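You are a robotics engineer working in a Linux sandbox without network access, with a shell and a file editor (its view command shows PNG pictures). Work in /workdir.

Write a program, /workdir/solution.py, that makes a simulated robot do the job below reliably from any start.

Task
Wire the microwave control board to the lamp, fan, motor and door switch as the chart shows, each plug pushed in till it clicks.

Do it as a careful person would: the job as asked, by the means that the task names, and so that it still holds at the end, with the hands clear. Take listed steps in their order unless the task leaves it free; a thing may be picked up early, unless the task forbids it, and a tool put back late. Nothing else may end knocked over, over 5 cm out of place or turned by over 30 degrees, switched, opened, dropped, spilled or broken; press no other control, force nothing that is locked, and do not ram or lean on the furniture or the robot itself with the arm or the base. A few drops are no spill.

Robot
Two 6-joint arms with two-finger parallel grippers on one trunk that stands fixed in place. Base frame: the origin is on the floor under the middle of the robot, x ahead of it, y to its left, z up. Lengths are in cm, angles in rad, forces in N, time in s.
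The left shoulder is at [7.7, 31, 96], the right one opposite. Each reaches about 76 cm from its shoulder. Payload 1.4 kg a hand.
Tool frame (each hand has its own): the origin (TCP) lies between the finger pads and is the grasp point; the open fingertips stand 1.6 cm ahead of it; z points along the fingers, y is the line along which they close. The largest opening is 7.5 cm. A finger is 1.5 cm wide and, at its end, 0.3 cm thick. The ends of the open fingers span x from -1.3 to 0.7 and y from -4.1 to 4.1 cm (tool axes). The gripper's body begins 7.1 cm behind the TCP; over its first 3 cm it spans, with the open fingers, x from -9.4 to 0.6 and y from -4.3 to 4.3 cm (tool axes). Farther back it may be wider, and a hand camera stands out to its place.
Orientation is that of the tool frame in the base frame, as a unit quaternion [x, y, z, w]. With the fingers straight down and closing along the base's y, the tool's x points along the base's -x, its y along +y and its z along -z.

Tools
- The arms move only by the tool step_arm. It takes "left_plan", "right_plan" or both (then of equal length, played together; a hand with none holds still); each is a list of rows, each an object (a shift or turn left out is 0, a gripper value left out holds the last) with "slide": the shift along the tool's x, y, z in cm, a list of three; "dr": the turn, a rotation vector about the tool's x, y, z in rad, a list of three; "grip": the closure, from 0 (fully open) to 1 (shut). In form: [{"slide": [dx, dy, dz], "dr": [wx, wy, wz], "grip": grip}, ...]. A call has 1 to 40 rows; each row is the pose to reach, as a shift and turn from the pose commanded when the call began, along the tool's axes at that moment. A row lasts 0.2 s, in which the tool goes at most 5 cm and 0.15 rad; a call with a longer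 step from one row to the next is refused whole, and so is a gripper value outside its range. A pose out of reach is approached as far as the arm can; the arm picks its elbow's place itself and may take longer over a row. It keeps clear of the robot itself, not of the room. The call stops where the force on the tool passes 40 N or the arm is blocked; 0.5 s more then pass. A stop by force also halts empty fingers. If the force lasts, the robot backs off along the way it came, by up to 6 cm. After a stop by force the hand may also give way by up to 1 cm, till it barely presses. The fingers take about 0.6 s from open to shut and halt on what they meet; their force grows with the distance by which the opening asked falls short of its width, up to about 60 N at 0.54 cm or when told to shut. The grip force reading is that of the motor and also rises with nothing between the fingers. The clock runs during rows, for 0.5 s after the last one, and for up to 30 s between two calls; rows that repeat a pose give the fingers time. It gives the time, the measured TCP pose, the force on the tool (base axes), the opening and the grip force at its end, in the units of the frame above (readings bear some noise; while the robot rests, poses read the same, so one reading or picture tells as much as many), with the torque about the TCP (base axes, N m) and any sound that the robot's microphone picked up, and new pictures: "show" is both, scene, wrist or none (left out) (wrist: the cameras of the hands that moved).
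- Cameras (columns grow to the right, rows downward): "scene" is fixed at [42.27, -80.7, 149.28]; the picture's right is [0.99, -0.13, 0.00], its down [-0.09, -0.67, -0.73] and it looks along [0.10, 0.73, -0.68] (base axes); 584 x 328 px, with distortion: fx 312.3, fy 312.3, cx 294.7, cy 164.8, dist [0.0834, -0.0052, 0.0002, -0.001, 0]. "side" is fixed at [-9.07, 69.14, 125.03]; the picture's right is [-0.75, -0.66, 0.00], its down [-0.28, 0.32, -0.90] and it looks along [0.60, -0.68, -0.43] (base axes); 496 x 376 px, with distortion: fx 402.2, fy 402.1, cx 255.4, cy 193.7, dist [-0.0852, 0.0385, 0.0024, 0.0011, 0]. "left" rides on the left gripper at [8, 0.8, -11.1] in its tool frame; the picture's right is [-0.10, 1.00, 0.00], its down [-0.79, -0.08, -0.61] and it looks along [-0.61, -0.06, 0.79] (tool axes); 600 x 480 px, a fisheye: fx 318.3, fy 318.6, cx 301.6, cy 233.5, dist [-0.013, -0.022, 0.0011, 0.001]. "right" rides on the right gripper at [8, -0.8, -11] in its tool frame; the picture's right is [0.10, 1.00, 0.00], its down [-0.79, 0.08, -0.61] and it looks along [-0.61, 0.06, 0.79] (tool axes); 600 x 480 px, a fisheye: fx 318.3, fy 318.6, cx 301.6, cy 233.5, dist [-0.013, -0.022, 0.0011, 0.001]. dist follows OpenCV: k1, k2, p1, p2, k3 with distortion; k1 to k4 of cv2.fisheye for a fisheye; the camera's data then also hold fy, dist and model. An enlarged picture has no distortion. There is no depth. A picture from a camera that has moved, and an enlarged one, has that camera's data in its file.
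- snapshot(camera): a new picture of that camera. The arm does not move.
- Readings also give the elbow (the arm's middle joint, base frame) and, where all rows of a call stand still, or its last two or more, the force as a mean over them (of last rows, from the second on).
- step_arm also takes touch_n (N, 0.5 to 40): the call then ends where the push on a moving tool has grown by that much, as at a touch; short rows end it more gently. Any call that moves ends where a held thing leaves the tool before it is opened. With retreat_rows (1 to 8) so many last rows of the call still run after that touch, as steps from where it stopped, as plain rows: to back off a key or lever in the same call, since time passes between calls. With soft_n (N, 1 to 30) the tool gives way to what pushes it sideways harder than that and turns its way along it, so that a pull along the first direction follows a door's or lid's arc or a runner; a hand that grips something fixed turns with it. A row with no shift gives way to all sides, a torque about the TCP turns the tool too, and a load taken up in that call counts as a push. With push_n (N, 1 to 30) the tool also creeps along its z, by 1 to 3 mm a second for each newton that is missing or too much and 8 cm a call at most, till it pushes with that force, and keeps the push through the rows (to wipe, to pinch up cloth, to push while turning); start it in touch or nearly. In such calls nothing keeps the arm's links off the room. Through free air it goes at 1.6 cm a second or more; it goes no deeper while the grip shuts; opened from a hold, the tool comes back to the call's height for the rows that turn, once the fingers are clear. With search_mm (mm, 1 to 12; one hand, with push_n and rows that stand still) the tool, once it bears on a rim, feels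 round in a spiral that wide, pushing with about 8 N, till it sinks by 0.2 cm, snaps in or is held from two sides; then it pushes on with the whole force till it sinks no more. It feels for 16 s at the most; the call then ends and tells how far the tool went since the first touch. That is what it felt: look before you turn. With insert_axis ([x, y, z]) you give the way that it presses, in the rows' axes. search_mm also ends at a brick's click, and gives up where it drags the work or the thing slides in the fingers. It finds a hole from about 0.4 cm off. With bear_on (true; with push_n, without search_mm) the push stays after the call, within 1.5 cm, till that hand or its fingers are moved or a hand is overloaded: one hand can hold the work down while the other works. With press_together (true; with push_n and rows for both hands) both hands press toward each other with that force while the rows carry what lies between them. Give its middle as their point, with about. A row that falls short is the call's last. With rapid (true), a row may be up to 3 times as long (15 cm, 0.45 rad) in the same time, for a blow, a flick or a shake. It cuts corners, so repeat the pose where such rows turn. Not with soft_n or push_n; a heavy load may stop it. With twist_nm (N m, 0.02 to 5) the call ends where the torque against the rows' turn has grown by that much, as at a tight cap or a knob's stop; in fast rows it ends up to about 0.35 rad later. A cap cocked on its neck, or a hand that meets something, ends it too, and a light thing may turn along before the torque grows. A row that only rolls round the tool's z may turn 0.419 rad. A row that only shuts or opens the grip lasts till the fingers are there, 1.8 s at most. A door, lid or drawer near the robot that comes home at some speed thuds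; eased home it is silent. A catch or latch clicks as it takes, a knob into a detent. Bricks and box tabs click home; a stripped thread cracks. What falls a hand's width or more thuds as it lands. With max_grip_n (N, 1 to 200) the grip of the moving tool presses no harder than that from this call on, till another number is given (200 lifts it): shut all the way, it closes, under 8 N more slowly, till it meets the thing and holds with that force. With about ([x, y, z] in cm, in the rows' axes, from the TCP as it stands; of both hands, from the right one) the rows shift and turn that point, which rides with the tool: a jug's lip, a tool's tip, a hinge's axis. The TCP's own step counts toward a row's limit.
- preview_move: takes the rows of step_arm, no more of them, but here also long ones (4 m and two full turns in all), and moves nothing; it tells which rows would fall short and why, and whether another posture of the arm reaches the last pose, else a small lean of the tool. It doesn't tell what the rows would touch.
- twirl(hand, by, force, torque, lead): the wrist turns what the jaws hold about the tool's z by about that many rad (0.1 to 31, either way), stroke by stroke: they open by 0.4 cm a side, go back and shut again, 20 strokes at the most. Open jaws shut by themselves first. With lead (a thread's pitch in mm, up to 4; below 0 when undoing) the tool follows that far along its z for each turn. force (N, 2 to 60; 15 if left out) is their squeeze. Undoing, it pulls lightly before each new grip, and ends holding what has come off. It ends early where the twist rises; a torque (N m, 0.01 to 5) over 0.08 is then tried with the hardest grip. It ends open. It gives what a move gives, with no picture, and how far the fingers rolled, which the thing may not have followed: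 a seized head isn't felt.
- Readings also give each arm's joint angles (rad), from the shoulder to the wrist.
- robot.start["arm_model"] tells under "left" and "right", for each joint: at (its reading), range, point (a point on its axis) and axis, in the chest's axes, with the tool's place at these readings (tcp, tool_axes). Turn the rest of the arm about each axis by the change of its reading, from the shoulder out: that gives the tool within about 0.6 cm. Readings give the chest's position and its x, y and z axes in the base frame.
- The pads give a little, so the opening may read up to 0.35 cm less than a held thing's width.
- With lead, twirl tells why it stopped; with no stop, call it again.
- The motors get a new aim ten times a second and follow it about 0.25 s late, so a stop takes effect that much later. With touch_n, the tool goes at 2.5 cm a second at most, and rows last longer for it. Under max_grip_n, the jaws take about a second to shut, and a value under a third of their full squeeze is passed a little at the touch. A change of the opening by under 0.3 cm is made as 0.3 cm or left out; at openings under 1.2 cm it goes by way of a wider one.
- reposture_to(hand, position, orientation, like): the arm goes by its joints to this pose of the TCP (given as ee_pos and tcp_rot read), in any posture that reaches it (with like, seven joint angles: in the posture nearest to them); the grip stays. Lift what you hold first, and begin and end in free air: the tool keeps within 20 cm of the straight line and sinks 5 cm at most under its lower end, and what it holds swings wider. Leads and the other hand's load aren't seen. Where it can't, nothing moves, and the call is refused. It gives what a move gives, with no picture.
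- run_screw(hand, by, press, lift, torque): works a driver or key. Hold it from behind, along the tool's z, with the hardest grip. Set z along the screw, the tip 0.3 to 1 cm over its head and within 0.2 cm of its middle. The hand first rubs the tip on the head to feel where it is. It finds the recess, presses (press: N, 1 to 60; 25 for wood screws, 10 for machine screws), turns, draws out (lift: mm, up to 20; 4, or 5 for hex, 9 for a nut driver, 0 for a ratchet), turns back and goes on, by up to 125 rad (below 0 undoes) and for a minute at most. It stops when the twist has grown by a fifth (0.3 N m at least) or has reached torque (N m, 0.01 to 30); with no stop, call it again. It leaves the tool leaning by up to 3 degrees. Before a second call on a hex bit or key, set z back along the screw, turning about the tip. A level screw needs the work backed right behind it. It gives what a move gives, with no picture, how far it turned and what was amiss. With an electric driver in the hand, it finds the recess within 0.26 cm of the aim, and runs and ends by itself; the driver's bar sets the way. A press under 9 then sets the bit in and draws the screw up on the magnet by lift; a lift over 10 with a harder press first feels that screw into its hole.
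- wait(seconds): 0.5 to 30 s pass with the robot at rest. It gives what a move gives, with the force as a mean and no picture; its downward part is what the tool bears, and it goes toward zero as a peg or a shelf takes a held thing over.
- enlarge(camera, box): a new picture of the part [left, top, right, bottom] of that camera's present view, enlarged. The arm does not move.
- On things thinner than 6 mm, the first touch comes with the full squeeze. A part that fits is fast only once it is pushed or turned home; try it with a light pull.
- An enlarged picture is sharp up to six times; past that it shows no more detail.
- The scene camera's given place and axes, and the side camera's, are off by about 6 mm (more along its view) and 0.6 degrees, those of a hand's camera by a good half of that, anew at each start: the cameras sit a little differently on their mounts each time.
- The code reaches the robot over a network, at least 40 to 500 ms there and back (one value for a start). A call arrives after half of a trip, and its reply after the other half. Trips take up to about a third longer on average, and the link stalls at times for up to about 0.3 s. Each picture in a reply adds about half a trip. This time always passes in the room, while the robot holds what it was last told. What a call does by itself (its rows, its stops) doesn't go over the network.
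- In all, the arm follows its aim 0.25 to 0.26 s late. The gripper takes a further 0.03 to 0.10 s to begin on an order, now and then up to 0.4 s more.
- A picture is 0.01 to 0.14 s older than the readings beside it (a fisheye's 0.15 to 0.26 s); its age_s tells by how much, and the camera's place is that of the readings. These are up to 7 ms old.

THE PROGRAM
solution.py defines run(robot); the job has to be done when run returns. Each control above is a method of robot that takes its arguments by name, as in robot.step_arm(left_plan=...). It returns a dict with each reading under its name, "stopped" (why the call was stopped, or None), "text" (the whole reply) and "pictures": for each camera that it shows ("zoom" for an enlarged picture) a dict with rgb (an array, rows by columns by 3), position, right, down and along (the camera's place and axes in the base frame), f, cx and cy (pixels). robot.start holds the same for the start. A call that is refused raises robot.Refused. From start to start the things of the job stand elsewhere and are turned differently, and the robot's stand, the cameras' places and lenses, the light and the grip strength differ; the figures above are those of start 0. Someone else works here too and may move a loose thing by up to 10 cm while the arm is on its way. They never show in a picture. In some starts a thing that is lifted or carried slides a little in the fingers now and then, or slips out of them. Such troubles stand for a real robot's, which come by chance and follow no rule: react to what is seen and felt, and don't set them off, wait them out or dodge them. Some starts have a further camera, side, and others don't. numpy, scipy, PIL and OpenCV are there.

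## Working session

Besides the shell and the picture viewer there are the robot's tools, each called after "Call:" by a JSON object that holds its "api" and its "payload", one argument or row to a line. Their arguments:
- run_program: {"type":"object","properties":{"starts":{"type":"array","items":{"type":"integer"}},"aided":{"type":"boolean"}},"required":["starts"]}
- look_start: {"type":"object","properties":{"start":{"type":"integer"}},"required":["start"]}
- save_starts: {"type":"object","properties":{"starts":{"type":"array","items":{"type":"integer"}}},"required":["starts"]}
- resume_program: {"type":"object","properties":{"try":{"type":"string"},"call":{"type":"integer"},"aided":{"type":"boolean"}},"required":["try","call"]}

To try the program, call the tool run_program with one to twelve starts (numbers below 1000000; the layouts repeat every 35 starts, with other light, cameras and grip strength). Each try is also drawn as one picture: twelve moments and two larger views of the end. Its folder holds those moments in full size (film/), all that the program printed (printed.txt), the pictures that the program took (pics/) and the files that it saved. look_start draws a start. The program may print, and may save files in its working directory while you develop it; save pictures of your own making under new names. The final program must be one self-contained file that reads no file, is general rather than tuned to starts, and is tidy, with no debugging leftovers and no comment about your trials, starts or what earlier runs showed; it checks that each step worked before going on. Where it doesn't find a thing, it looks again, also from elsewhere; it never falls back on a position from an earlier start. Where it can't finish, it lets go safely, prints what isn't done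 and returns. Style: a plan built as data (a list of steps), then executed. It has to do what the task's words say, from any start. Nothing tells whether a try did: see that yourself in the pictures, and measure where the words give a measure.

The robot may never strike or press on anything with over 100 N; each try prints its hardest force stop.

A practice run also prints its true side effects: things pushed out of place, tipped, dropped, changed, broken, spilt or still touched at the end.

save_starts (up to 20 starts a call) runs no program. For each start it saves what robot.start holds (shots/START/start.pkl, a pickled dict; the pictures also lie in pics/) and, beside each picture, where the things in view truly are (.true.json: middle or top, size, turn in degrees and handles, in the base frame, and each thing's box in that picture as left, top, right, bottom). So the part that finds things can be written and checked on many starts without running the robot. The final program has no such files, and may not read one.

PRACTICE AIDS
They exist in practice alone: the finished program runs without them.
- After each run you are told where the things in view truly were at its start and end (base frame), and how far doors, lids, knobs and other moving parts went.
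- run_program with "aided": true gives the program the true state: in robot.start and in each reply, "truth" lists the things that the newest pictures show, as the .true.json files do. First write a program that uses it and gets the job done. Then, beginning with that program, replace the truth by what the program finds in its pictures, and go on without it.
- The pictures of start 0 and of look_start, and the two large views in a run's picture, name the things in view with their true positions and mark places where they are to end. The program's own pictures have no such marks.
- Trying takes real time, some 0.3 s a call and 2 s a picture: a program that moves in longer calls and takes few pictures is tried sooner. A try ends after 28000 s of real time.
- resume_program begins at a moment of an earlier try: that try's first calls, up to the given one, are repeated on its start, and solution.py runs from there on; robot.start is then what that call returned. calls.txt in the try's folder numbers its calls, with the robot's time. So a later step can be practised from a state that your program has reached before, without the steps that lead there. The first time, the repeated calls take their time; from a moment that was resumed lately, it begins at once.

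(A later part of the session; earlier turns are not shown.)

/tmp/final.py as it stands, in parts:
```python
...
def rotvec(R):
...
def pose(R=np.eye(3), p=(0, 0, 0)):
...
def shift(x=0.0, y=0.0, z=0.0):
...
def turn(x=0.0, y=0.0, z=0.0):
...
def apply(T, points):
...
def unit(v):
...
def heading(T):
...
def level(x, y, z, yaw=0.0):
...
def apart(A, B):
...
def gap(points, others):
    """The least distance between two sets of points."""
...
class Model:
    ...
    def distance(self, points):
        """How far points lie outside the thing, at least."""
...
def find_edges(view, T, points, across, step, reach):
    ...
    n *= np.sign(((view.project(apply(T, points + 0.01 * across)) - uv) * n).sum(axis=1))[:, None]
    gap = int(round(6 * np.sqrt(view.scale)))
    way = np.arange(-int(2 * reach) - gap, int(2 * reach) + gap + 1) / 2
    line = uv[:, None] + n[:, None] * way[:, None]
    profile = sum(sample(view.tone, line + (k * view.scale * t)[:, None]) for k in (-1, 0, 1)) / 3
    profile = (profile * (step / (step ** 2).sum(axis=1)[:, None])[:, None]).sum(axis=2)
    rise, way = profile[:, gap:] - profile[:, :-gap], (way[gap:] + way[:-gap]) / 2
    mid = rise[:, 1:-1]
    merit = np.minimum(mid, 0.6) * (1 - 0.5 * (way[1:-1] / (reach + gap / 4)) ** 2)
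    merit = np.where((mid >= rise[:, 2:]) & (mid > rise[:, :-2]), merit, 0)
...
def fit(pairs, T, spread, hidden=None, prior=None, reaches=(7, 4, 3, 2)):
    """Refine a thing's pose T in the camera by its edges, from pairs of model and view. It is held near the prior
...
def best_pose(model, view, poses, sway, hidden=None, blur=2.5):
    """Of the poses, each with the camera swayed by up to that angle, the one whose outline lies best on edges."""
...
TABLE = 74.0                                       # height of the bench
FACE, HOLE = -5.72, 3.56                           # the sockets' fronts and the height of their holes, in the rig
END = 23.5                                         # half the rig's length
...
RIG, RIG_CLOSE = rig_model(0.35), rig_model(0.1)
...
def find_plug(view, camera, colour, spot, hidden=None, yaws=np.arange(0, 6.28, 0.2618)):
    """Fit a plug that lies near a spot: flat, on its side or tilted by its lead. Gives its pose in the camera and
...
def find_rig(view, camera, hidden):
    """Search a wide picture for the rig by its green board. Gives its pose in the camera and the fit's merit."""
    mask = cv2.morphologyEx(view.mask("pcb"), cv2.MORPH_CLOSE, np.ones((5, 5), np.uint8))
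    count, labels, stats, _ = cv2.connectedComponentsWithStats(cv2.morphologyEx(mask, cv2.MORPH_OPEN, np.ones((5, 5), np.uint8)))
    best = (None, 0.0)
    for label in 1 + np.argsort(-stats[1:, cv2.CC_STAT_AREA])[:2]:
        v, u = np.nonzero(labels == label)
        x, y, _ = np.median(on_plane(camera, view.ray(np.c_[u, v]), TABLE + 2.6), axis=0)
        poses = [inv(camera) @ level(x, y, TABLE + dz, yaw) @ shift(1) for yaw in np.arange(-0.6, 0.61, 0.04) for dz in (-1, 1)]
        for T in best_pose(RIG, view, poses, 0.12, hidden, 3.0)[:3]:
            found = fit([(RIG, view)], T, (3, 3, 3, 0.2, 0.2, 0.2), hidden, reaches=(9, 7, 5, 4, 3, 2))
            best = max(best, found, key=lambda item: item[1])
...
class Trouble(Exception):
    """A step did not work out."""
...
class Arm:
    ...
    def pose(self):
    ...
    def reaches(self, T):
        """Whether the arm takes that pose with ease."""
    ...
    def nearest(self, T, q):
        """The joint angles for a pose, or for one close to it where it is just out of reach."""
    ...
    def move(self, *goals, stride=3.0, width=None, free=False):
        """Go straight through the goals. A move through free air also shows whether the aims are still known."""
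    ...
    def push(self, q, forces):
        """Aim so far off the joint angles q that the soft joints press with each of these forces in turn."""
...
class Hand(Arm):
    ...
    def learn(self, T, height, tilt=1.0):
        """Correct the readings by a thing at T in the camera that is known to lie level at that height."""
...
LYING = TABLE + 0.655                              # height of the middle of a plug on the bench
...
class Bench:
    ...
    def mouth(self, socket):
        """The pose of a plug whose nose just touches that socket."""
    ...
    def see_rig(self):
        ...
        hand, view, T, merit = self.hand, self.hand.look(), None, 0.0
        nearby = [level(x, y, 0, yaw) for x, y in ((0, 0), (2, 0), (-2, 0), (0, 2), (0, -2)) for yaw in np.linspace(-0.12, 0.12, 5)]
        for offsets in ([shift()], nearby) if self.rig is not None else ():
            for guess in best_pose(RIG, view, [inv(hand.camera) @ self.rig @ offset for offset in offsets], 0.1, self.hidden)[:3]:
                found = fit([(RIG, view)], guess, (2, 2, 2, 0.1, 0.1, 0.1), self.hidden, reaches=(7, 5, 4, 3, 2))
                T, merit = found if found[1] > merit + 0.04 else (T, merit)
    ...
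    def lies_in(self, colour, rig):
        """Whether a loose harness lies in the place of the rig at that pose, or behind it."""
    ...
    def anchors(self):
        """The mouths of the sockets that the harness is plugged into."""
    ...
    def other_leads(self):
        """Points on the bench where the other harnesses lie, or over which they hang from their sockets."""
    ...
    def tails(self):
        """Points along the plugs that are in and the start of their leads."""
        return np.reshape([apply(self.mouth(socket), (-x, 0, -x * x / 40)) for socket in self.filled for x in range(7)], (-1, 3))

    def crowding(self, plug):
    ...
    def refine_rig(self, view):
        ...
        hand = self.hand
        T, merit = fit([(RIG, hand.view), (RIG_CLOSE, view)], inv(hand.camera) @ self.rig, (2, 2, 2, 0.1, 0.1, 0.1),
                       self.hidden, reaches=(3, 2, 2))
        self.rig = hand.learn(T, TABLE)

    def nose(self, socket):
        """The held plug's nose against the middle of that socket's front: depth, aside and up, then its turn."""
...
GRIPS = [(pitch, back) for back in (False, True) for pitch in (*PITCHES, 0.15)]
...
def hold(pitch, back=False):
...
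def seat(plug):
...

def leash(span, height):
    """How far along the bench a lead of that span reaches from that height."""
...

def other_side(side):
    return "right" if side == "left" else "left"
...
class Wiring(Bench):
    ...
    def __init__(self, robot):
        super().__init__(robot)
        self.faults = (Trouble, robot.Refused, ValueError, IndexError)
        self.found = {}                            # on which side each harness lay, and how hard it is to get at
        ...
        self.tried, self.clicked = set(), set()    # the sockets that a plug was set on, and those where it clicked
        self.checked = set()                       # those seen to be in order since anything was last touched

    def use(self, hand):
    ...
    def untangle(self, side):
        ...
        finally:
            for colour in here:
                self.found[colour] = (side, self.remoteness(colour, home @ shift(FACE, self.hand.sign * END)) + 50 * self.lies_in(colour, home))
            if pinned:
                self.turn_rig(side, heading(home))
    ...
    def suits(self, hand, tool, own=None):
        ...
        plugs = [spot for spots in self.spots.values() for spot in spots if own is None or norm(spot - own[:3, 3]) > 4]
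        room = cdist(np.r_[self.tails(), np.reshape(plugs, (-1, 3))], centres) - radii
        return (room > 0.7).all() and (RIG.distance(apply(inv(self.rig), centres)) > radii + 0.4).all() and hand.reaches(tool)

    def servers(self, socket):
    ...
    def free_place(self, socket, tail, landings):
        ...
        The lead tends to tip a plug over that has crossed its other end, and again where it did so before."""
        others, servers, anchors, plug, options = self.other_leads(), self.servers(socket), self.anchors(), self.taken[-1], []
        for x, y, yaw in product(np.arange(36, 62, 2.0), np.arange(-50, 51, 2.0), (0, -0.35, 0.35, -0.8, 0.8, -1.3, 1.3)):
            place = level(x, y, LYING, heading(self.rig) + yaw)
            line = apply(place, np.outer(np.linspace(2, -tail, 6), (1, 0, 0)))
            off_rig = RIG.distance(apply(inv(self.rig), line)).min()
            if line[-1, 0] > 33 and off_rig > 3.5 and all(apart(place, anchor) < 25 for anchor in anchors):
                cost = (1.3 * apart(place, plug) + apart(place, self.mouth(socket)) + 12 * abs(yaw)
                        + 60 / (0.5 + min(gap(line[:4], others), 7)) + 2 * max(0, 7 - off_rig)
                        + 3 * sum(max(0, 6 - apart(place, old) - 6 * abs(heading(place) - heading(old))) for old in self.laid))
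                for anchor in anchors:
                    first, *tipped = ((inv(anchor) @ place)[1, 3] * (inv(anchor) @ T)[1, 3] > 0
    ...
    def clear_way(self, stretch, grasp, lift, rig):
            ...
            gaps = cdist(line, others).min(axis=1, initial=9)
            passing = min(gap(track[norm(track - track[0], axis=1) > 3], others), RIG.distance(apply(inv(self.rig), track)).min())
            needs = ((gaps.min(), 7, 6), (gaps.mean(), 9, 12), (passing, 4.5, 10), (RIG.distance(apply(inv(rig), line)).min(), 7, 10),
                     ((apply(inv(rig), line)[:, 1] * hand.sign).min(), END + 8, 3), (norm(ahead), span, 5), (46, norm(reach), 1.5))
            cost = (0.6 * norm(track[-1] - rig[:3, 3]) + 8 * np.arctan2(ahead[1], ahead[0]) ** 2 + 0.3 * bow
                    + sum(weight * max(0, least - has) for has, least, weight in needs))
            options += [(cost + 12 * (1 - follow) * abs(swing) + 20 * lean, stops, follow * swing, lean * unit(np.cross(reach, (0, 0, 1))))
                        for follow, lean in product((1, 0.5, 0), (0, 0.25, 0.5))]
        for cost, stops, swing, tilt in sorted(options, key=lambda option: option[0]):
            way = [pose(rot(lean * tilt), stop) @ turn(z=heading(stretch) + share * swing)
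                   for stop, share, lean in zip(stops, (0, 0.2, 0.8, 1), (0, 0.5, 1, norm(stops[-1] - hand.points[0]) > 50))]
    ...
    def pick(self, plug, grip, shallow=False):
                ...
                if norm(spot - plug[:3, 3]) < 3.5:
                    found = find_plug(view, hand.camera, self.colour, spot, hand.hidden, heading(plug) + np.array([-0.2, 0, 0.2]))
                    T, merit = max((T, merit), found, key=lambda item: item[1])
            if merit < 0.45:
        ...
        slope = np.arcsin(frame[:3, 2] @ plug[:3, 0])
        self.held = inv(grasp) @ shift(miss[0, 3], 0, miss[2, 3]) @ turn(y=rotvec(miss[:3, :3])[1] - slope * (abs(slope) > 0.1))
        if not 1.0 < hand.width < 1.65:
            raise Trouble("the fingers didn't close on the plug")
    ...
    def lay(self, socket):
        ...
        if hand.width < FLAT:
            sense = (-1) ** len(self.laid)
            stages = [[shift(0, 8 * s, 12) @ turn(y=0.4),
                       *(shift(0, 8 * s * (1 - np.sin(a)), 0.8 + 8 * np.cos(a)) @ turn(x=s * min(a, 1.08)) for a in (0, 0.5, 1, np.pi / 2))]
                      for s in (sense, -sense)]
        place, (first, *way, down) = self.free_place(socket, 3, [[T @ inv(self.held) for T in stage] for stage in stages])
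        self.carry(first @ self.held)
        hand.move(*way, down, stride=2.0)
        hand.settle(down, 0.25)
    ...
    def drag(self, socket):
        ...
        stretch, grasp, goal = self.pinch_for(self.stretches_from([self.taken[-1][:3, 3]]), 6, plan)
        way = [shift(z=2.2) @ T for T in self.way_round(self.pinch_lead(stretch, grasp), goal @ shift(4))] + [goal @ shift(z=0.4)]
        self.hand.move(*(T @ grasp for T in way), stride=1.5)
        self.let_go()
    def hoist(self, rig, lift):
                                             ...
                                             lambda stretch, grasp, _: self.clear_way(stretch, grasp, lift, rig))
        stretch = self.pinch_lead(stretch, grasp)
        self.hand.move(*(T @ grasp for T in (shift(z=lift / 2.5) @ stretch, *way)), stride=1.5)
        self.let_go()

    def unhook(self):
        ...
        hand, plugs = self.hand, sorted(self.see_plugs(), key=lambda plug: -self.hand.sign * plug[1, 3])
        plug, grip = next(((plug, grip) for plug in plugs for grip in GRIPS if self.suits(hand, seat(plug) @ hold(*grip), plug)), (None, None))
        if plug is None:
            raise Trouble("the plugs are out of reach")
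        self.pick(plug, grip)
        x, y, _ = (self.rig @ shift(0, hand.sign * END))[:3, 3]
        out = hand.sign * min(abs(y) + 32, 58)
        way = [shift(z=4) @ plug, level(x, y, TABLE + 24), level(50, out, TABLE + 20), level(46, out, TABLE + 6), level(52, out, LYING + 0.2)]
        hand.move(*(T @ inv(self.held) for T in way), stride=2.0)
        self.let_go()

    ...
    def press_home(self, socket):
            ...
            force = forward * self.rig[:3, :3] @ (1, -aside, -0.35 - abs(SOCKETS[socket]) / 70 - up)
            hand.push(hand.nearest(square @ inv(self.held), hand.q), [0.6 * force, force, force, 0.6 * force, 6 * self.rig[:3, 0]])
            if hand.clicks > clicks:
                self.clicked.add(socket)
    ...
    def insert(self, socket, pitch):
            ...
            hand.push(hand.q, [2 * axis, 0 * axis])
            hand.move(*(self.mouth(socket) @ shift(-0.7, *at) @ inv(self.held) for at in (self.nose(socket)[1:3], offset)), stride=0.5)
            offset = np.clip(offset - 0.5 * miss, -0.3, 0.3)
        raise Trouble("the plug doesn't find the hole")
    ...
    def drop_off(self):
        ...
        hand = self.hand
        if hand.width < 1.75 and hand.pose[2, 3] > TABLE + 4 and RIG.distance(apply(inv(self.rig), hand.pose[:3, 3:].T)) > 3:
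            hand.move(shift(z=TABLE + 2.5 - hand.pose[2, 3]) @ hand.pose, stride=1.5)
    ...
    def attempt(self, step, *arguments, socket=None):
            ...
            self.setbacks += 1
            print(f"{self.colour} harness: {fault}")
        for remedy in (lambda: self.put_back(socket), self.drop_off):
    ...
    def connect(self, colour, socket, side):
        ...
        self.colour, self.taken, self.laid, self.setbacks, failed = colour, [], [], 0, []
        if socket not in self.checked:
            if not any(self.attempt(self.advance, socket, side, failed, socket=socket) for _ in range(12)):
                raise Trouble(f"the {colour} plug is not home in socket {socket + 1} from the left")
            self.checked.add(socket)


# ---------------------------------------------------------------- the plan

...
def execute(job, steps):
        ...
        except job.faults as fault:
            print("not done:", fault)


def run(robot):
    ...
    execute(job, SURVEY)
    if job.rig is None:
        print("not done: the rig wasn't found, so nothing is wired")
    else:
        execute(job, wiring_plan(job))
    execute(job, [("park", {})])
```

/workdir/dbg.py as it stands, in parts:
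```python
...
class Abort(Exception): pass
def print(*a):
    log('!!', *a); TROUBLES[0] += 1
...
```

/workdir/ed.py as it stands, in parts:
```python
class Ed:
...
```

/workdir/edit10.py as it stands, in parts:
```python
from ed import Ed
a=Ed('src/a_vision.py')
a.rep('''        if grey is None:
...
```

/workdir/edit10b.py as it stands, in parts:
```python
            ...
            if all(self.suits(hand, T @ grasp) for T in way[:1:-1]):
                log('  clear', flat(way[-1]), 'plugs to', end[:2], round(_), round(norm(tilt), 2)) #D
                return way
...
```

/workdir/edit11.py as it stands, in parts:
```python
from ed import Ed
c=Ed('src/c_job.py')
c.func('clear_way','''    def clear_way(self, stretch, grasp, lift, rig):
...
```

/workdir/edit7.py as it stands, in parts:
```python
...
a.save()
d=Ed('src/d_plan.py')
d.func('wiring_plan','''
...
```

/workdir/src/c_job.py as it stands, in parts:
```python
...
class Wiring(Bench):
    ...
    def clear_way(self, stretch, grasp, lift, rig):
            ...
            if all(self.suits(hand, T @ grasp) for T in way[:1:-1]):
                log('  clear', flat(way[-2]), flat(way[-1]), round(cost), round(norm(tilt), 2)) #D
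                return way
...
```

```bash
cd /workdir && cat > edit12.py <<'E'
from ed import Ed
a=Ed('src/a_vision.py')
a.rep('''    gap = int(round(6 * np.sqrt(view.scale)))
    way = np.arange(-int(2 * reach) - gap, int(2 * reach) + gap + 1) / 2
''','''    span = int(round(6 * np.sqrt(view.scale)))
    way = np.arange(-int(2 * reach) - span, int(2 * reach) + span + 1) / 2
''')
a.rep('profile[:, gap:] - profile[:, :-gap], (way[gap:] + way[:-gap]) / 2','profile[:, span:] - profile[:, :-span], (way[span:] + way[:-span]) / 2')
a.rep('(reach + gap / 4)','(reach + span / 4)')
a.rep('''    mask = cv2.morphologyEx(view.mask("pcb"), cv2.MORPH_CLOSE, np.ones((5, 5), np.uint8))
    count, labels, stats, _ = cv2.connectedComponentsWithStats(cv2.morphologyEx(mask, cv2.MORPH_OPEN, np.ones((5, 5), np.uint8)))
    best = (None, 0.0)
''','''    mask, best = view.mask("pcb"), (None, 0.0)
    for operation in (cv2.MORPH_CLOSE, cv2.MORPH_OPEN):
        mask = cv2.morphologyEx(mask, operation, np.ones((5, 5), np.uint8))
    _, labels, stats, _ = cv2.connectedComponentsWithStats(mask)
''')
a.rep('''        poses = [inv(camera) @ level(x, y, TABLE + dz, yaw) @ shift(1) for yaw in np.arange(-0.6, 0.61, 0.04) for dz in (-1, 1)]
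''','''        poses = [inv(camera) @ level(x, y, TABLE + dz, yaw) @ shift(1)
                 for yaw in np.arange(-0.6, 0.61, 0.04) for dz in (-1, 1)]
''')
a.save()
c=Ed('src/c_job.py')
c.rep('''        nearby = [level(x, y, 0, yaw) for x, y in ((0, 0), (2, 0), (-2, 0), (0, 2), (0, -2)) for yaw in np.linspace(-0.12, 0.12, 5)]
''','''        nearby = [level(x, y, 0, yaw) for x, y in ((0, 0), (2, 0), (-2, 0), (0, 2), (0, -2))
                  for yaw in np.linspace(-0.12, 0.12, 5)]
''')
c.rep('''            for guess in best_pose(RIG, view, [inv(hand.camera) @ self.rig @ offset for offset in offsets], 0.1, self.hidden)[:3]:
''','''            guesses = [inv(hand.camera) @ self.rig @ offset for offset in offsets]
            for guess in best_pose(RIG, view, guesses, 0.1, self.hidden)[:3]:
''')
c.rep('''        return np.reshape([apply(self.mouth(socket), (-x, 0, -x * x / 40)) for socket in self.filled for x in range(7)], (-1, 3))
''','''        tail = [(-x, 0, -x * x / 40) for x in range(7)]
        return np.reshape([apply(self.mouth(socket), tail) for socket in self.filled], (-1, 3))
''')
c.rep('''        T, merit = fit([(RIG, hand.view), (RIG_CLOSE, view)], inv(hand.camera) @ self.rig, (2, 2, 2, 0.1, 0.1, 0.1),
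                       self.hidden, reaches=(3, 2, 2))
        self.rig = hand.learn(T, TABLE)
        self.rig_merit = merit #D
''','''        T, _ = fit([(RIG, hand.view), (RIG_CLOSE, view)], inv(hand.camera) @ self.rig, (2, 2, 2, 0.1, 0.1, 0.1),
                   self.hidden, reaches=(3, 2, 2))
        self.rig = hand.learn(T, TABLE)
        self.rig_merit = _ #D
''')
c.rep('''            for colour in here:
                self.found[colour] = (side, self.remoteness(colour, home @ shift(FACE, self.hand.sign * END)) + 50 * self.lies_in(colour, home))
''','''            corner = home @ shift(FACE, self.hand.sign * END)
            for colour in here:
                self.found[colour] = (side, self.remoteness(colour, corner) + 50 * self.lies_in(colour, home))
''')
c.rep('''        room = cdist(np.r_[self.tails(), np.reshape(plugs, (-1, 3))], centres) - radii
        return (room > 0.7).all() and (RIG.distance(apply(inv(self.rig), centres)) > radii + 0.4).all() and hand.reaches(tool)
''','''        room = cdist(np.r_[self.tails(), np.reshape(plugs, (-1, 3))], centres) - radii
        return (room > 0.7).all() and (off_rig(self.rig, centres) > radii + 0.4).all() and hand.reaches(tool)
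''')
c.rep('''def other_side(side):''','''def off_rig(rig, points):
    """How far points lie outside the rig at that pose."""
    return RIG.distance(apply(inv(rig), points))


def other_side(side):''')
c.rep('''        others, servers, anchors, plug, options = self.other_leads(), self.servers(socket), self.anchors(), self.taken[-1], []
''','''        others, servers, anchors = self.other_leads(), self.servers(socket), self.anchors()
        plug, options = self.taken[-1], []
''')
c.rep('''            off_rig = RIG.distance(apply(inv(self.rig), line)).min()
            if line[-1, 0] > 33 and off_rig > 3.5 and all(apart(place, anchor) < 25 for anchor in anchors):
                cost = (1.3 * apart(place, plug) + apart(place, self.mouth(socket)) + 12 * abs(yaw)
                        + 60 / (0.5 + min(gap(line[:4], others), 7)) + 2 * max(0, 7 - off_rig)
                        + 3 * sum(max(0, 6 - apart(place, old) - 6 * abs(heading(place) - heading(old))) for old in self.laid))
''','''            room = off_rig(self.rig, line).min()
            if line[-1, 0] > 33 and room > 3.5 and all(apart(place, anchor) < 25 for anchor in anchors):
                again = sum(max(0, 6 - apart(place, old) - 6 * abs(heading(place) - heading(old))) for old in self.laid)
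                cost = (1.3 * apart(place, plug) + apart(place, self.mouth(socket)) + 12 * abs(yaw)
                        + 60 / (0.5 + min(gap(line[:4], others), 7)) + 2 * max(0, 7 - room) + 3 * again)
''')
c.rep('''            passing = min(gap(track[norm(track - track[0], axis=1) > 3], others), RIG.distance(apply(inv(self.rig), track)).min())
            needs = ((gaps.min(), 7, 6), (gaps.mean(), 9, 12), (passing, 4.5, 10), (RIG.distance(apply(inv(rig), line)).min(), 7, 10),
                     ((apply(inv(rig), line)[:, 1] * hand.sign).min(), END + 8, 3), (norm(ahead), span, 5), (46, norm(reach), 1.5))
''','''            passing = min(gap(track[norm(track - track[0], axis=1) > 3], others), off_rig(self.rig, track).min())
            outside = (apply(inv(rig), line)[:, 1] * hand.sign).min()
            needs = ((gaps.min(), 7, 6), (gaps.mean(), 9, 12), (passing, 4.5, 10), (off_rig(rig, line).min(), 7, 10),
                     (outside, END + 8, 3), (norm(ahead), span, 5), (46, norm(reach), 1.5))
''')
c.rep('''            options += [(cost + 12 * (1 - follow) * abs(swing) + 20 * lean, stops, follow * swing, lean * unit(np.cross(reach, (0, 0, 1))))
                        for follow, lean in product((1, 0.5, 0), (0, 0.25, 0.5))]
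        for cost, stops, swing, tilt in sorted(options, key=lambda option: option[0]):
''','''            across = unit(np.cross(reach, (0, 0, 1)))
            options += [(cost + 12 * (1 - follow) * abs(swing) + 20 * lean, stops, follow * swing, lean * across)
                        for follow, lean in product((1, 0.5, 0), (0, 0.25, 0.5))]
        for _, stops, swing, tilt in sorted(options, key=lambda option: option[0]):
''')
c.rep('round(cost), round(norm(tilt), 2)) #D','round(_), round(norm(tilt), 2)) #D')
c.rep('''                    found = find_plug(view, hand.camera, self.colour, spot, hand.hidden, heading(plug) + np.array([-0.2, 0, 0.2]))
''','''                    yaws = heading(plug) + np.array([-0.2, 0, 0.2])
                    found = find_plug(view, hand.camera, self.colour, spot, hand.hidden, yaws)
''')
c.rep('''        self.held = inv(grasp) @ shift(miss[0, 3], 0, miss[2, 3]) @ turn(y=rotvec(miss[:3, :3])[1] - slope * (abs(slope) > 0.1))
''','''        dip = rotvec(miss[:3, :3])[1] - slope * (abs(slope) > 0.1)
        self.held = inv(grasp) @ shift(miss[0, 3], 0, miss[2, 3]) @ turn(y=dip)
''')
c.rep('''            sense = (-1) ** len(self.laid)
            stages = [[shift(0, 8 * s, 12) @ turn(y=0.4),
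                       *(shift(0, 8 * s * (1 - np.sin(a)), 0.8 + 8 * np.cos(a)) @ turn(x=s * min(a, 1.08)) for a in (0, 0.5, 1, np.pi / 2))]
                      for s in (sense, -sense)]
        place, (first, *way, down) = self.free_place(socket, 3, [[T @ inv(self.held) for T in stage] for stage in stages])
        log('  lay', flat(place), tilt(down @ self.held)[0]) #D
''','''            sense = (-1) ** len(self.laid)
            stages = [rollover(sense), rollover(-sense)]
        _, (first, *way, down) = self.free_place(socket, 3, [[T @ inv(self.held) for T in stage] for stage in stages])
        log('  lay', flat(_), tilt(down @ self.held)[0]) #D
''')
c.rep('''def leash(span, height):''','''def rollover(sense):
    """A plug's poses, against its place, on an arc down from one side that rolls it over."""
    arc = [shift(0, 8 * sense * (1 - np.sin(a)), 0.8 + 8 * np.cos(a)) @ turn(x=sense * min(a, 1.08))
           for a in (0, 0.5, 1, np.pi / 2)]
    return [shift(0, 8 * sense, 12) @ turn(y=0.4), *arc]


def leash(span, height):''')
c.rep('''        way = [shift(z=2.2) @ T for T in self.way_round(self.pinch_lead(stretch, grasp), goal @ shift(4))] + [goal @ shift(z=0.4)]
''','''        stretch = self.pinch_lead(stretch, grasp)
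        way = [shift(z=2.2) @ T for T in self.way_round(stretch, goal @ shift(4))] + [goal @ shift(z=0.4)]
''')
c.rep('''        plug, grip = next(((plug, grip) for plug in plugs for grip in GRIPS if self.suits(hand, seat(plug) @ hold(*grip), plug)), (None, None))
        if plug is None:
            raise Trouble("the plugs are out of reach")
        self.pick(plug, grip)
''','''        choices = [(plug, grip) for plug in plugs for grip in GRIPS if self.suits(hand, seat(plug) @ hold(*grip), plug)]
        if not choices:
            raise Trouble("the plugs are out of reach")
        plug, grip = choices[0]
        self.pick(plug, grip)
''')
c.rep('''        way = [shift(z=4) @ plug, level(x, y, TABLE + 24), level(50, out, TABLE + 20), level(46, out, TABLE + 6), level(52, out, LYING + 0.2)]
''','''        way = [shift(z=4) @ plug, level(x, y, TABLE + 24), level(50, out, TABLE + 20), level(46, out, TABLE + 6),
               level(52, out, LYING + 0.2)]
''')
c.rep('''            hand.push(hand.nearest(square @ inv(self.held), hand.q), [0.6 * force, force, force, 0.6 * force, 6 * self.rig[:3, 0]])
''','''            pulse = [0.6 * force, force, force, 0.6 * force, 6 * self.rig[:3, 0]]
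            hand.push(hand.nearest(square @ inv(self.held), hand.q), pulse)
''')
c.rep('''            hand.move(*(self.mouth(socket) @ shift(-0.7, *at) @ inv(self.held) for at in (self.nose(socket)[1:3], offset)), stride=0.5)
''','''            retreat = [self.mouth(socket) @ shift(-0.7, *at) @ inv(self.held) for at in (self.nose(socket)[1:3], offset)]
            hand.move(*retreat, stride=0.5)
''')
c.rep('RIG.distance(apply(inv(self.rig), hand.pose[:3, 3:].T)) > 3','off_rig(self.rig, hand.pose[:3, 3:].T) > 3')
c.rep('''print(f"{self.colour} harness: {fault}")''','''print(f"setback ({step.__name__}): {fault}")''')
c.rep('(Trouble, robot.Refused, ValueError, IndexError)','(Trouble, robot.Refused, ValueError, IndexError, cv2.error)')
c.rep('''        self.checked = set()                       # those seen to be in order since anything was last touched
''','''        self.done, self.checked = set(), set()     # those in order when last seen, and since anything was touched
''')
c.rep('''        if socket not in self.checked:
            if not any(self.attempt(self.advance, socket, side, failed, socket=socket) for _ in range(12)):
                raise Trouble(f"the {colour} plug is not home in socket {socket + 1} from the left")
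            self.checked.add(socket)
''','''        if socket not in self.checked:
            self.done.discard(socket)
            if not any(self.attempt(self.advance, socket, side, failed, socket=socket) for _ in range(12)):
                raise Trouble(f"the {colour} plug doesn't get home")
            self.done.add(socket)
            self.checked.add(socket)
''')
c.save()
d=Ed('src/d_plan.py')
d.rep('''            print("not done:", fault)
''','''            print(f"step failed ({name}): {fault}")
''')
d.rep('''    if job.rig is None:
        print("not done: the rig wasn't found, so nothing is wired")
    else:
        execute(job, wiring_plan(job))
    execute(job, [("park", {})])
''','''    if job.rig is not None:
        execute(job, wiring_plan(job))
    execute(job, [("park", {})])
    missing = [f"the {colour} plug in socket {socket + 1} from the left"
               for colour, sockets in CHART.items() for socket in sockets if socket not in job.done]
    print("not done: " + ", ".join(missing) if missing else "done: all eight plugs are home")
''')
d.save()
E
python3 edit12.py && sed -i 's/^def print(\*a):/def print(*a):\n    if str(a[0]).startswith(("done", "not done")): return builtins.print(*a)/' dbg.py && cat src/[a-d]_*.py | grep -v '#D$' > /tmp/final.py && awk 'length>122{print FNR": "length": "$0}' /tmp/final.py | cut -c1-170; grep -n 'off_rig' /tmp/final.py | cut -c1-120; ./build.sh
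```

```text
323: 123:                   *((colour, block((x - 0.046, x + 0.046), both(0.78), both(0.66))) for x in (-1.25, -0.95, -0.65))], 0.07)
590: 124:         self.read(self.robot.reposture_to(hand=self.side, position=T[:3, 3].tolist(), like=np.insert(self.q, 2, 0).tolist(),
771: 124:         """Take a picture and find the rig in it afresh: where it was, near there or anywhere. Tells whether it was seen."""
1044: 125:     """The fingers, the room between them, the gripper's body and the camera as balls (x, y, z, radius) in the tool frame."""
1125: 125:                 queue = [self.uppermost(here, 1.2 if moved else 2.2), *(c for c in here if pinned and self.lies_in(c, home))]
1238: 125:                 options += [(cost + 25 * i, place, [place @ tool for tool in landing]) for i, landing in enumerate(landings)]
1275: 125:                    for stop, share, lean in zip(stops, (0, 0.2, 0.8, 1), (0, 0.5, 1, norm(stops[-1] - hand.points[0]) > 50))]
1583: 123:         if self.held is not None and socket is not None and hand.width > 0.9 and (hand.pose @ self.held)[2, 3] > LYING + 1:
1642: 124:     hand has the longer way goes first, while the bench in front of the rig is free, and on each side the nearer harness."""
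1034:def off_rig(rig, points):
1171:        return (room > 0.7).all() and (off_rig(self.rig, centres) > radii + 0.4).all() and hand.reaches(tool)
1229:            room = off_rig(self.rig, line).min()
1264:            passing = min(gap(track[norm(track - track[0], axis=1) > 3], others), off_rig(self.rig, track).min())
1266:            needs = ((gaps.min(), 7, 6), (gaps.mean(), 9, 12), (passing, 4.5, 10), (off_rig(rig, line).min(), 7, 10
1590:        if hand.width < 1.75 and hand.pose[2, 3] > TABLE + 4 and off_rig(self.rig, hand.pose[:3, 3:].T) > 3:
1787 solution.py
```

Call:
{"api": "run_program", "payload": {
  "starts": [213,216,220,223,224,225,226,232,233,234,235,237]
}}

```text
start 213: the program ran to its end; ended at 616 s after 461 calls; force stops 0; side effects: none; picture: runs/039_start213/film.png
truly, at the start (base frame, cm): yellow harness lead middle [49.2, 40.0, 74.2]; yellow harness plug middle [59.7, 37.3, 74.6], turned -117.0 degrees; yellow harness plug middle [57.5, 33.1, 74.6], turned -117.0 degrees; blue harness lead middle [55.0, 35.5, 74.4]; blue harness plug middle [65.2, 36.9, 74.6], turned -93.0 degrees; blue harness plug middle [65.0, 32.1, 74.6], turned -93.0 degrees; red harness lead middle [33.5, -26.2, 74.2]; red harness plug middle [43.9, -23.6, 74.6], turned -89.0 degrees; red harness plug middle [44.0, -28.4, 74.6], turned -89.0 degrees; green harness lead middle [44.5, -27.3, 74.3]; green harness plug middle [55.5, -28.7, 74.6], turned -122.0 degrees; green harness plug middle [52.9, -32.8, 74.6], turned -122.0 degrees
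truly, at the end (base frame, cm): yellow harness lead middle [37.2, 14.7, 76.4]; yellow harness plug middle [45.2, 5.6, 77.6], turned -90.0 degrees; yellow harness plug middle [45.1, 24.2, 77.6], turned -89.0 degrees; blue harness lead middle [36.4, 11.0, 77.2]; blue harness plug middle [45.2, 1.8, 77.6], turned -90.0 degrees; blue harness plug middle [45.1, 16.7, 77.6], turned -90.0 degrees; red harness lead middle [37.3, -0.1, 76.2]; red harness plug middle [45.2, -9.3, 77.6], turned -91.0 degrees; red harness plug middle [45.2, 9.4, 77.6], turned -89.0 degrees; green harness lead middle [36.8, -9.1, 75.9]; green harness plug middle [45.3, -16.8, 77.6], turned -90.0 degrees; green harness plug middle [45.2, -2.0, 77.6], turned -89.0 degrees
done: all eight plugs are home
in 8 calls 461 troubles 0

start 216: the program ran to its end; ended at 777 s after 591 calls; force stops 0; side effects: none; picture: runs/039_start216/film.png
truly, at the start (base frame, cm): yellow harness lead middle [59.8, 33.2, 74.2]; yellow harness plug middle [70.5, 31.9, 74.6], turned -110.0 degrees; yellow harness plug middle [68.8, 27.4, 74.6], turned -110.0 degrees; blue harness lead middle [65.7, 35.2, 74.5]; blue harness plug middle [75.4, 38.8, 74.6], turned -75.0 degrees; blue harness plug middle [76.6, 34.2, 74.6], turned -76.0 degrees; red harness lead middle [47.8, -38.5, 74.2]; red harness plug middle [57.7, -42.6, 74.6], turned -126.0 degrees; red harness plug middle [54.9, -46.5, 74.6], turned -126.0 degrees; green harness lead middle [52.3, -31.9, 74.2]; green harness plug middle [62.9, -29.8, 74.6], turned -91.0 degrees; green harness plug middle [62.7, -34.6, 74.6], turned -91.0 degrees; test rig middle [53.2, -2.7, 77.6], turned -85.0 degrees
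truly, at the end (base frame, cm): yellow harness lead middle [37.6, 7.5, 76.1]; yellow harness plug middle [46.5, -1.3, 77.6], turned -87.0 degrees; yellow harness plug middle [44.9, 17.1, 77.6], turned -83.0 degrees; blue harness lead middle [37.9, 1.0, 76.0]; blue harness plug middle [46.9, -5.1, 77.6], turned -87.0 degrees; blue harness plug middle [45.6, 9.7, 77.6], turned -84.0 degrees; red harness lead middle [39.2, -7.7, 76.4]; red harness plug middle [47.9, -16.2, 77.6], turned -85.0 degrees; red harness plug middle [46.2, 2.4, 77.6], turned -85.0 degrees; green harness lead middle [42.8, -16.3, 76.5]; green harness plug middle [47.2, -8.9, 77.6], turned 95.0 degrees; green harness plug middle [48.6, -23.7, 77.6], turned -85.0 degrees
done: all eight plugs are home
in 8 calls 591 troubles 0

start 220: the program ran to its end; ended at 594 s after 448 calls; force stops 0; side effects: none; picture: runs/039_start220/film.png
truly, at the start (base frame, cm): yellow harness lead middle [50.6, 32.4, 74.2]; yellow harness plug middle [61.3, 33.6, 74.6], turned -97.0 degrees; yellow harness plug middle [60.8, 28.8, 74.6], turned -97.0 degrees; blue harness lead middle [39.1, 40.2, 74.2]; blue harness plug middle [47.9, 46.4, 74.6], turned -68.0 degrees; blue harness plug middle [49.7, 41.9, 74.6], turned -68.0 degrees; red harness lead middle [56.0, -32.0, 74.3]; red harness plug middle [67.1, -31.6, 74.6], turned -113.0 degrees; red harness plug middle [65.2, -36.1, 74.6], turned -113.0 degrees; green harness lead middle [50.0, -29.3, 74.2]; green harness plug middle [60.8, -29.0, 74.6], turned -102.0 degrees; green harness plug middle [59.8, -33.7, 74.6], turned -102.0 degrees
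truly, at the end (base frame, cm): yellow harness lead middle [37.9, 12.3, 76.4]; yellow harness plug middle [46.0, 3.8, 77.6], turned -87.0 degrees; yellow harness plug middle [44.9, 22.3, 77.6], turned -86.0 degrees; blue harness lead middle [36.6, 7.8, 76.6]; blue harness plug middle [46.2, 0.0, 77.6], turned -87.0 degrees; blue harness plug middle [45.3, 14.9, 77.6], turned -86.0 degrees; red harness lead middle [38.0, -2.7, 76.5]; red harness plug middle [46.9, -11.1, 77.6], turned -87.0 degrees; red harness plug middle [45.8, 7.5, 77.5], turned -86.0 degrees; green harness lead middle [38.4, -11.8, 75.9]; green harness plug middle [47.3, -18.6, 77.6], turned -87.0 degrees; green harness plug middle [46.5, -3.8, 77.6], turned -86.0 degrees
done: all eight plugs are home
in 8 calls 448 troubles 0

start 223: the program ran to its end; ended at 846 s after 552 calls; force stops 0; side effects: none; picture: runs/039_start223/film.png
truly, at the start (base frame, cm): yellow harness lead middle [65.2, 38.1, 74.2]; yellow harness plug middle [75.9, 37.3, 74.6], turned -107.0 degrees; yellow harness plug middle [74.5, 32.7, 74.6], turned -107.0 degrees; blue harness lead middle [53.0, 47.3, 74.2]; blue harness plug middle [62.6, 52.1, 74.6], turned -77.0 degrees; blue harness plug middle [63.7, 47.4, 74.6], turned -77.0 degrees; red harness lead middle [59.4, -23.7, 74.2]; red harness plug middle [69.1, -28.4, 74.6], turned -129.0 degrees; red harness plug middle [66.1, -32.1, 74.6], turned -129.0 degrees; green harness lead middle [50.8, -18.7, 74.3]; green harness plug middle [62.0, -19.3, 74.6], turned -106.0 degrees; green harness plug middle [59.8, -23.7, 74.7], turned -100.0 degrees; test rig middle [52.2, 7.4, 77.7], turned -96.0 degrees
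truly, at the end (base frame, cm): yellow harness lead middle [38.5, 20.6, 76.4]; yellow harness plug middle [45.4, 10.2, 77.6], turned -97.0 degrees; yellow harness plug middle [47.7, 28.7, 77.6], turned -97.0 degrees; blue harness lead middle [37.3, 14.9, 76.0]; blue harness plug middle [44.9, 6.5, 77.6], turned -98.0 degrees; blue harness plug middle [46.8, 21.2, 77.6], turned -97.0 degrees; red harness lead middle [35.7, 4.6, 76.1]; red harness plug middle [43.5, -4.6, 77.6], turned -97.0 degrees; red harness plug middle [45.8, 14.0, 77.6], turned -97.0 degrees; green harness lead middle [35.4, -2.8, 75.9]; green harness plug middle [42.5, -12.0, 77.6], turned -98.0 degrees; green harness plug middle [44.4, 2.7, 77.6], turned -96.0 degrees
done: all eight plugs are home
in 8 calls 552 troubles 0

start 224: the program ran to its end; ended at 791 s after 490 calls; force stops 0; side effects: none; picture: runs/039_start224/film.png
truly, at the start (base frame, cm): yellow harness lead middle [59.5, 20.9, 74.2]; yellow harness plug middle [68.6, 26.7, 74.6], turned -70.0 degrees; yellow harness plug middle [70.2, 22.2, 74.6], turned -70.0 degrees; blue harness lead middle [35.7, 45.9, 74.2]; blue harness plug middle [45.4, 41.4, 74.6], turned -128.0 degrees; blue harness plug middle [42.5, 37.6, 74.6], turned -128.0 degrees; red harness lead middle [41.2, -31.6, 74.4]; red harness plug middle [51.5, -28.6, 74.6], turned -87.0 degrees; red harness plug middle [51.8, -33.4, 74.6], turned -86.0 degrees; green harness lead middle [47.2, -27.8, 74.2]; green harness plug middle [57.5, -24.5, 74.6], turned -85.0 degrees; green harness plug middle [57.8, -29.3, 74.6], turned -85.0 degrees; test rig middle [54.8, 2.1, 77.7], turned -83.0 degrees
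truly, at the end (base frame, cm): yellow harness lead middle [38.6, 11.6, 76.5]; yellow harness plug middle [47.9, 3.3, 77.6], turned -83.0 degrees; yellow harness plug middle [45.7, 21.8, 77.6], turned -83.0 degrees; blue harness lead middle [39.0, 5.9, 76.0]; blue harness plug middle [48.3, -0.4, 77.6], turned -84.0 degrees; blue harness plug middle [46.6, 14.3, 77.6], turned -83.0 degrees; red harness lead middle [41.2, -2.9, 76.3]; red harness plug middle [49.7, -11.5, 77.6], turned -84.0 degrees; red harness plug middle [47.4, 7.0, 77.6], turned -81.0 degrees; green harness lead middle [41.2, -12.9, 75.9]; green harness plug middle [50.6, -18.9, 77.6], turned -84.0 degrees; green harness plug middle [48.7, -4.4, 77.6], turned -77.0 degrees
done: all eight plugs are home
in 8 calls 490 troubles 0

start 225: the program ran to its end; ended at 1347 s after 951 calls; force stops 0; side effects: hn red lead b is still touched; hn red lead is still touched; picture: runs/039_start225/film.png
truly, at the start (base frame, cm): yellow harness lead middle [39.8, 36.7, 74.2]; yellow harness plug middle [50.1, 39.9, 74.7], turned -86.0 degrees; yellow harness plug middle [50.5, 35.1, 74.6], turned -86.0 degrees; blue harness lead middle [51.1, 41.8, 74.3]; blue harness plug middle [59.8, 41.6, 74.6], turned -75.0 degrees; blue harness plug middle [61.0, 37.0, 74.6], turned -75.0 degrees; red harness lead middle [45.6, -32.5, 74.4]; red harness plug middle [56.0, -29.7, 74.6], turned -85.0 degrees; red harness plug middle [56.2, -34.6, 74.6], turned -89.0 degrees; green harness lead middle [41.4, -27.0, 74.4]; green harness plug middle [49.8, -20.0, 74.6], turned -64.0 degrees; green harness plug middle [51.5, -24.5, 74.6], turned -64.0 degrees; test rig middle [55.9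, 6.9, 77.6], turned -95.0 degrees
truly, at the end (base frame, cm): yellow harness lead middle [43.7, 19.1, 76.1]; yellow harness plug middle [50.3, 9.6, 77.6], turned -98.0 degrees; yellow harness plug middle [52.4, 28.0, 77.6], turned -95.0 degrees; blue harness lead middle [42.4, 13.9, 76.4]; blue harness plug middle [49.9, 5.8, 77.6], turned -97.0 degrees; blue harness plug middle [51.6, 20.5, 77.6], turned -96.0 degrees; red harness lead middle [45.1, 7.1, 77.8]; red harness plug middle [48.4, -5.1, 77.7], turned -103.0 degrees; red harness plug middle [50.7, 13.3, 77.6], turned -96.0 degrees; green harness lead middle [41.8, -2.1, 76.8]; green harness plug middle [47.5, -12.4, 77.5], turned -110.0 degrees; green harness plug middle [49.4, 1.9, 77.6], turned -95.0 degrees; test rig middle [56.6, 6.9, 77.6], turned -97.0 degrees; wiring chart middle [77.0, 1.7, 87.3], turned -93.0 degrees
aborted
in 7 calls 951 troubles 6

start 226: the program ran to its end; ended at 632 s after 513 calls; force stops 0; side effects: none; picture: runs/039_start226/film.png
truly, at the start (base frame, cm): yellow harness lead middle [52.3, 24.6, 74.2]; yellow harness plug middle [63.0, 23.1, 74.6], turned -111.0 degrees; yellow harness plug middle [61.2, 18.6, 74.6], turned -111.0 degrees; blue harness lead middle [52.0, 34.6, 74.2]; blue harness plug middle [62.7, 35.7, 74.6], turned -97.0 degrees; blue harness plug middle [62.1, 31.0, 74.6], turned -97.0 degrees; red harness lead middle [42.6, -42.8, 74.2]; red harness plug middle [52.9, -46.0, 74.6], turned -120.0 degrees; red harness plug middle [50.5, -50.1, 74.6], turned -120.0 degrees; green harness lead middle [47.8, -44.3, 75.0]; green harness plug middle [56.9, -39.1, 74.6], turned -73.0 degrees; green harness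 plug middle [58.3, -43.6, 74.6], turned -73.0 degrees; test rig middle [53.1, -8.7, 77.6], turned -77.0 degrees; wiring chart middle [77.8, -17.9, 87.3], turned -85.0 degrees
truly, at the end (base frame, cm): yellow harness lead middle [36.1, -1.1, 76.5]; yellow harness plug middle [46.3, -8.4, 77.6], turned -77.0 degrees; yellow harness plug middle [42.0, 9.7, 77.6], turned -76.0 degrees; blue harness lead middle [36.9, -6.5, 76.2]; blue harness plug middle [47.2, -12.1, 77.6], turned -77.0 degrees; blue harness plug middle [43.7, 2.3, 77.6], turned -74.0 degrees; red harness lead middle [39.3, -16.4, 76.6]; red harness plug middle [49.9, -22.9, 77.6], turned -76.0 degrees; red harness plug middle [45.4, -4.7, 77.6], turned -76.0 degrees; green harness lead middle [42.0, -23.5, 77.2]; green harness plug middle [51.6, -30.1, 77.6], turned -77.0 degrees; green harness plug middle [48.1, -15.8, 77.6], turned -76.0 degrees
done: all eight plugs are home
in 8 calls 513 troubles 0

start 232: the program ran to its end; ended at 518 s after 319 calls; force stops 0; side effects: none; picture: runs/039_start232/film.png
truly, at the start (base frame, cm): yellow harness lead middle [54.1, 23.8, 74.2]; yellow harness plug middle [62.9, 29.9, 74.6], turned -68.0 degrees; yellow harness plug middle [64.7, 25.4, 74.6], turned -68.0 degrees; blue harness lead middle [44.1, 38.7, 74.2]; blue harness plug middle [54.8, 38.0, 74.6], turned -107.0 degrees; blue harness plug middle [53.5, 33.4, 74.6], turned -107.0 degrees; red harness lead middle [65.2, -39.2, 74.3]; red harness plug middle [74.3, -32.8, 74.6], turned -90.0 degrees; red harness plug middle [74.3, -37.6, 74.6], turned -90.0 degrees; green harness lead middle [56.1, -32.2, 74.2]; green harness plug middle [67.2, -32.1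, 74.6], turned -115.0 degrees; green harness plug middle [65.2, -36.4, 74.7], turned -115.0 degrees
truly, at the end (base frame, cm): yellow harness lead middle [43.4, 23.6, 76.6]; yellow harness plug middle [46.5, 14.7, 77.6], turned -92.0 degrees; yellow harness plug middle [49.4, 27.2, 75.4], turned 76.0 degrees; blue harness lead middle [44.1, 38.7, 74.2]; blue harness plug middle [54.8, 38.0, 74.6], turned -107.0 degrees; blue harness plug middle [53.5, 33.4, 74.6], turned -107.0 degrees; red harness lead middle [47.9, -51.5, 74.3]; red harness plug middle [58.3, -45.7, 74.6], turned -91.0 degrees; red harness plug middle [56.7, -52.0, 74.6], turned -92.0 degrees; green harness lead middle [56.1, -32.2, 74.2]; green harness plug middle [67.2, -32.1, 74.6], turned -115.0 degrees; green harness plug middle [65.2, -36.4, 74.6], turned -115.0 degrees; test rig middle [52.7, -5.9, 77.6], turned -91.0 degrees; wiring chart middle [76.6, -4.7, 87.3], turned -83.0 degrees
aborted
in 1 calls 319 troubles 9

start 233: the program ran to its end; ended at 934 s after 564 calls; force stops 0; side effects: none; picture: runs/039_start233/film.png
truly, at the start (base frame, cm): yellow harness lead middle [55.4, 17.5, 76.9]; yellow harness plug middle [64.7, 20.4, 74.6], turned -95.0 degrees; yellow harness plug middle [64.3, 15.6, 74.6], turned -95.0 degrees; blue harness lead middle [56.5, 30.0, 74.2]; blue harness plug middle [65.5, 35.9, 74.6], turned -69.0 degrees; blue harness plug middle [67.1, 31.4, 74.6], turned -69.0 degrees; red harness lead middle [56.6, -44.3, 74.2]; red harness plug middle [67.3, -42.8, 74.6], turned -95.0 degrees; red harness plug middle [66.8, -47.6, 74.6], turned -95.0 degrees; green harness lead middle [51.3, -37.1, 74.2]; green harness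 plug middle [59.7, -30.3, 74.6], turned -64.0 degrees; green harness plug middle [61.8, -34.6, 74.6], turned -64.0 degrees
truly, at the end (base frame, cm): yellow harness lead middle [43.0, 8.4, 77.0]; yellow harness plug middle [48.5, 17.4, 77.6], turned -90.0 degrees; yellow harness plug middle [47.8, -1.2, 77.6], turned 89.0 degrees; blue harness lead middle [39.4, 2.9, 76.0]; blue harness plug middle [47.6, -4.9, 77.6], turned -94.0 degrees; blue harness plug middle [48.2, 9.9, 77.6], turned -90.0 degrees; red harness lead middle [39.3, -6.5, 76.6]; red harness plug middle [47.2, -16.1, 77.6], turned -93.0 degrees; red harness plug middle [47.9, 2.6, 77.6], turned -92.0 degrees; green harness lead middle [38.7, -16.1, 75.8]; green harness plug middle [46.9, -23.6, 77.6], turned -93.0 degrees; green harness plug middle [47.5, -8.9, 77.6], turned -88.0 degrees
done: all eight plugs are home
in 8 calls 564 troubles 1

start 234: the program ran to its end; ended at 831 s after 520 calls; force stops 0; side effects: none; picture: runs/039_start234/film.png
truly, at the start (base frame, cm): yellow harness lead middle [39.9, 34.2, 74.3]; yellow harness plug middle [50.5, 34.5, 74.7], turned -103.0 degrees; yellow harness plug middle [50.1, 30.7, 74.6], turned -97.0 degrees; blue harness lead middle [47.5, 40.9, 74.4]; blue harness plug middle [55.1, 48.7, 74.6], turned -57.0 degrees; blue harness plug middle [57.4, 44.5, 74.6], turned -58.0 degrees; red harness lead middle [37.7, -32.3, 74.2]; red harness plug middle [48.3, -33.4, 74.6], turned -109.0 degrees; red harness plug middle [46.8, -38.0, 74.6], turned -109.0 degrees; green harness lead middle [43.7, -30.0, 74.4]; green harness plug middle [53.3, -26.7, 74.6], turned -73.0 degrees; green harness plug middle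 [54.7, -31.3, 74.6], turned -73.0 degrees; test rig middle [50.3, 2.4, 77.6], turned -90.0 degrees; wiring chart middle [70.1, 4.7, 87.3], turned -89.0 degrees
truly, at the end (base frame, cm): yellow harness lead middle [38.7, 14.8, 76.0]; yellow harness plug middle [43.9, 22.8, 77.6], turned -88.0 degrees; yellow harness plug middle [44.0, 4.3, 77.6], turned -90.0 degrees; blue harness lead middle [37.0, 11.0, 76.9]; blue harness plug middle [44.0, 0.5, 77.6], turned -91.0 degrees; blue harness plug middle [43.9, 15.3, 77.6], turned -88.0 degrees; red harness lead middle [36.1, -1.4, 76.1]; red harness plug middle [44.0, -10.6, 77.6], turned -91.0 degrees; red harness plug middle [44.0, 8.0, 77.6], turned -89.0 degrees; green harness lead middle [35.4, -11.1, 76.3]; green harness plug middle [44.0, -18.1, 77.6], turned -91.0 degrees; green harness plug middle [44.0, -3.4, 77.6], turned -89.0 degrees
done: all eight plugs are home
in 8 calls 520 troubles 0

start 235: the program ran to its end; ended at 755 s after 549 calls; force stops 0; side effects: none; picture: runs/039_start235/film.png
truly, at the start (base frame, cm): yellow harness lead middle [40.5, 29.2, 74.2]; yellow harness plug middle [49.6, 34.9, 74.6], turned -70.0 degrees; yellow harness plug middle [51.2, 30.4, 74.6], turned -71.0 degrees; blue harness lead middle [58.6, 25.0, 74.2]; blue harness plug middle [66.8, 31.8, 74.6], turned -63.0 degrees; red harness lead middle [59.3, -32.3, 74.2]; red harness plug middle [69.2, -27.2, 74.6], turned -89.0 degrees; red harness plug middle [69.3, -32.0, 74.6], turned -89.0 degrees; green harness lead middle [43.6, -30.2, 74.2]; green harness plug middle [53.6, -26.2, 74.6], turned -81.0 degrees; green harness plug middle [54.3, -31.0, 74.6], turned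 -82.0 degrees
truly, at the end (base frame, cm): yellow harness lead middle [39.0, 12.3, 76.2]; yellow harness plug middle [43.8, 22.2, 77.6], turned -80.0 degrees; yellow harness plug middle [46.6, 3.9, 77.6], turned -82.0 degrees; blue harness lead middle [37.6, 6.2, 76.1]; blue harness plug middle [47.2, 0.1, 77.6], turned -81.0 degrees; blue harness plug middle [44.9, 14.8, 77.6], turned -81.0 degrees; red harness lead middle [39.5, -3.0, 76.4]; red harness plug middle [48.9, -10.9, 77.6], turned -82.0 degrees; red harness plug middle [46.1, 7.6, 77.6], turned -81.0 degrees; green harness lead middle [40.6, -12.3, 75.9]; green harness plug middle [50.1, -18.3, 77.6], turned -82.0 degrees; green harness plug middle [47.8, -3.7, 77.6], turned -81.0 degrees
done: all eight plugs are home
in 8 calls 549 troubles 0

start 237: the program ran to its end; ended at 636 s after 443 calls; force stops 0; side effects: none; picture: runs/039_start237/film.png
truly, at the start (base frame, cm): yellow harness lead middle [47.8, 19.4, 74.2]; yellow harness plug middle [56.6, 25.5, 74.6], turned -68.0 degrees; yellow harness plug middle [58.4, 21.1, 74.6], turned -68.0 degrees; blue harness lead middle [55.1, 30.1, 74.2]; blue harness plug middle [63.3, 37.0, 74.6], turned -63.0 degrees; blue harness plug middle [65.5, 32.8, 74.6], turned -63.0 degrees; red harness lead middle [52.6, -43.2, 74.5]; red harness plug middle [63.4, -45.0, 74.6], turned -118.0 degrees; red harness plug middle [61.1, -49.2, 74.6], turned -118.0 degrees; green harness lead middle [47.3, -41.6, 74.2]; green harness plug middle [56.4, -35.8, 74.6], turned -70.0 degrees; green harness plug middle [58.0, -40.3, 74.6], turned -70.0 degrees
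truly, at the end (base frame, cm): yellow harness lead middle [37.7, 1.0, 76.2]; yellow harness plug middle [47.1, -6.8, 77.6], turned -81.0 degrees; yellow harness plug middle [43.9, 11.5, 77.6], turned -79.0 degrees; blue harness lead middle [38.0, -4.5, 76.0]; blue harness plug middle [47.8, -10.6, 77.6], turned -81.0 degrees; blue harness plug middle [45.2, 4.1, 77.6], turned -79.0 degrees; red harness lead middle [39.9, -13.9, 76.7]; red harness plug middle [49.7, -21.5, 77.6], turned -80.0 degrees; red harness plug middle [46.4, -3.1, 77.6], turned -80.0 degrees; green harness lead middle [41.4, -23.2, 75.9]; green harness plug middle [51.0, -28.9, 77.6], turned -80.0 degrees; green harness plug middle [48.4, -14.4, 77.6], turned -78.0 degrees
done: all eight plugs are home
in 8 calls 443 troubles 0
```

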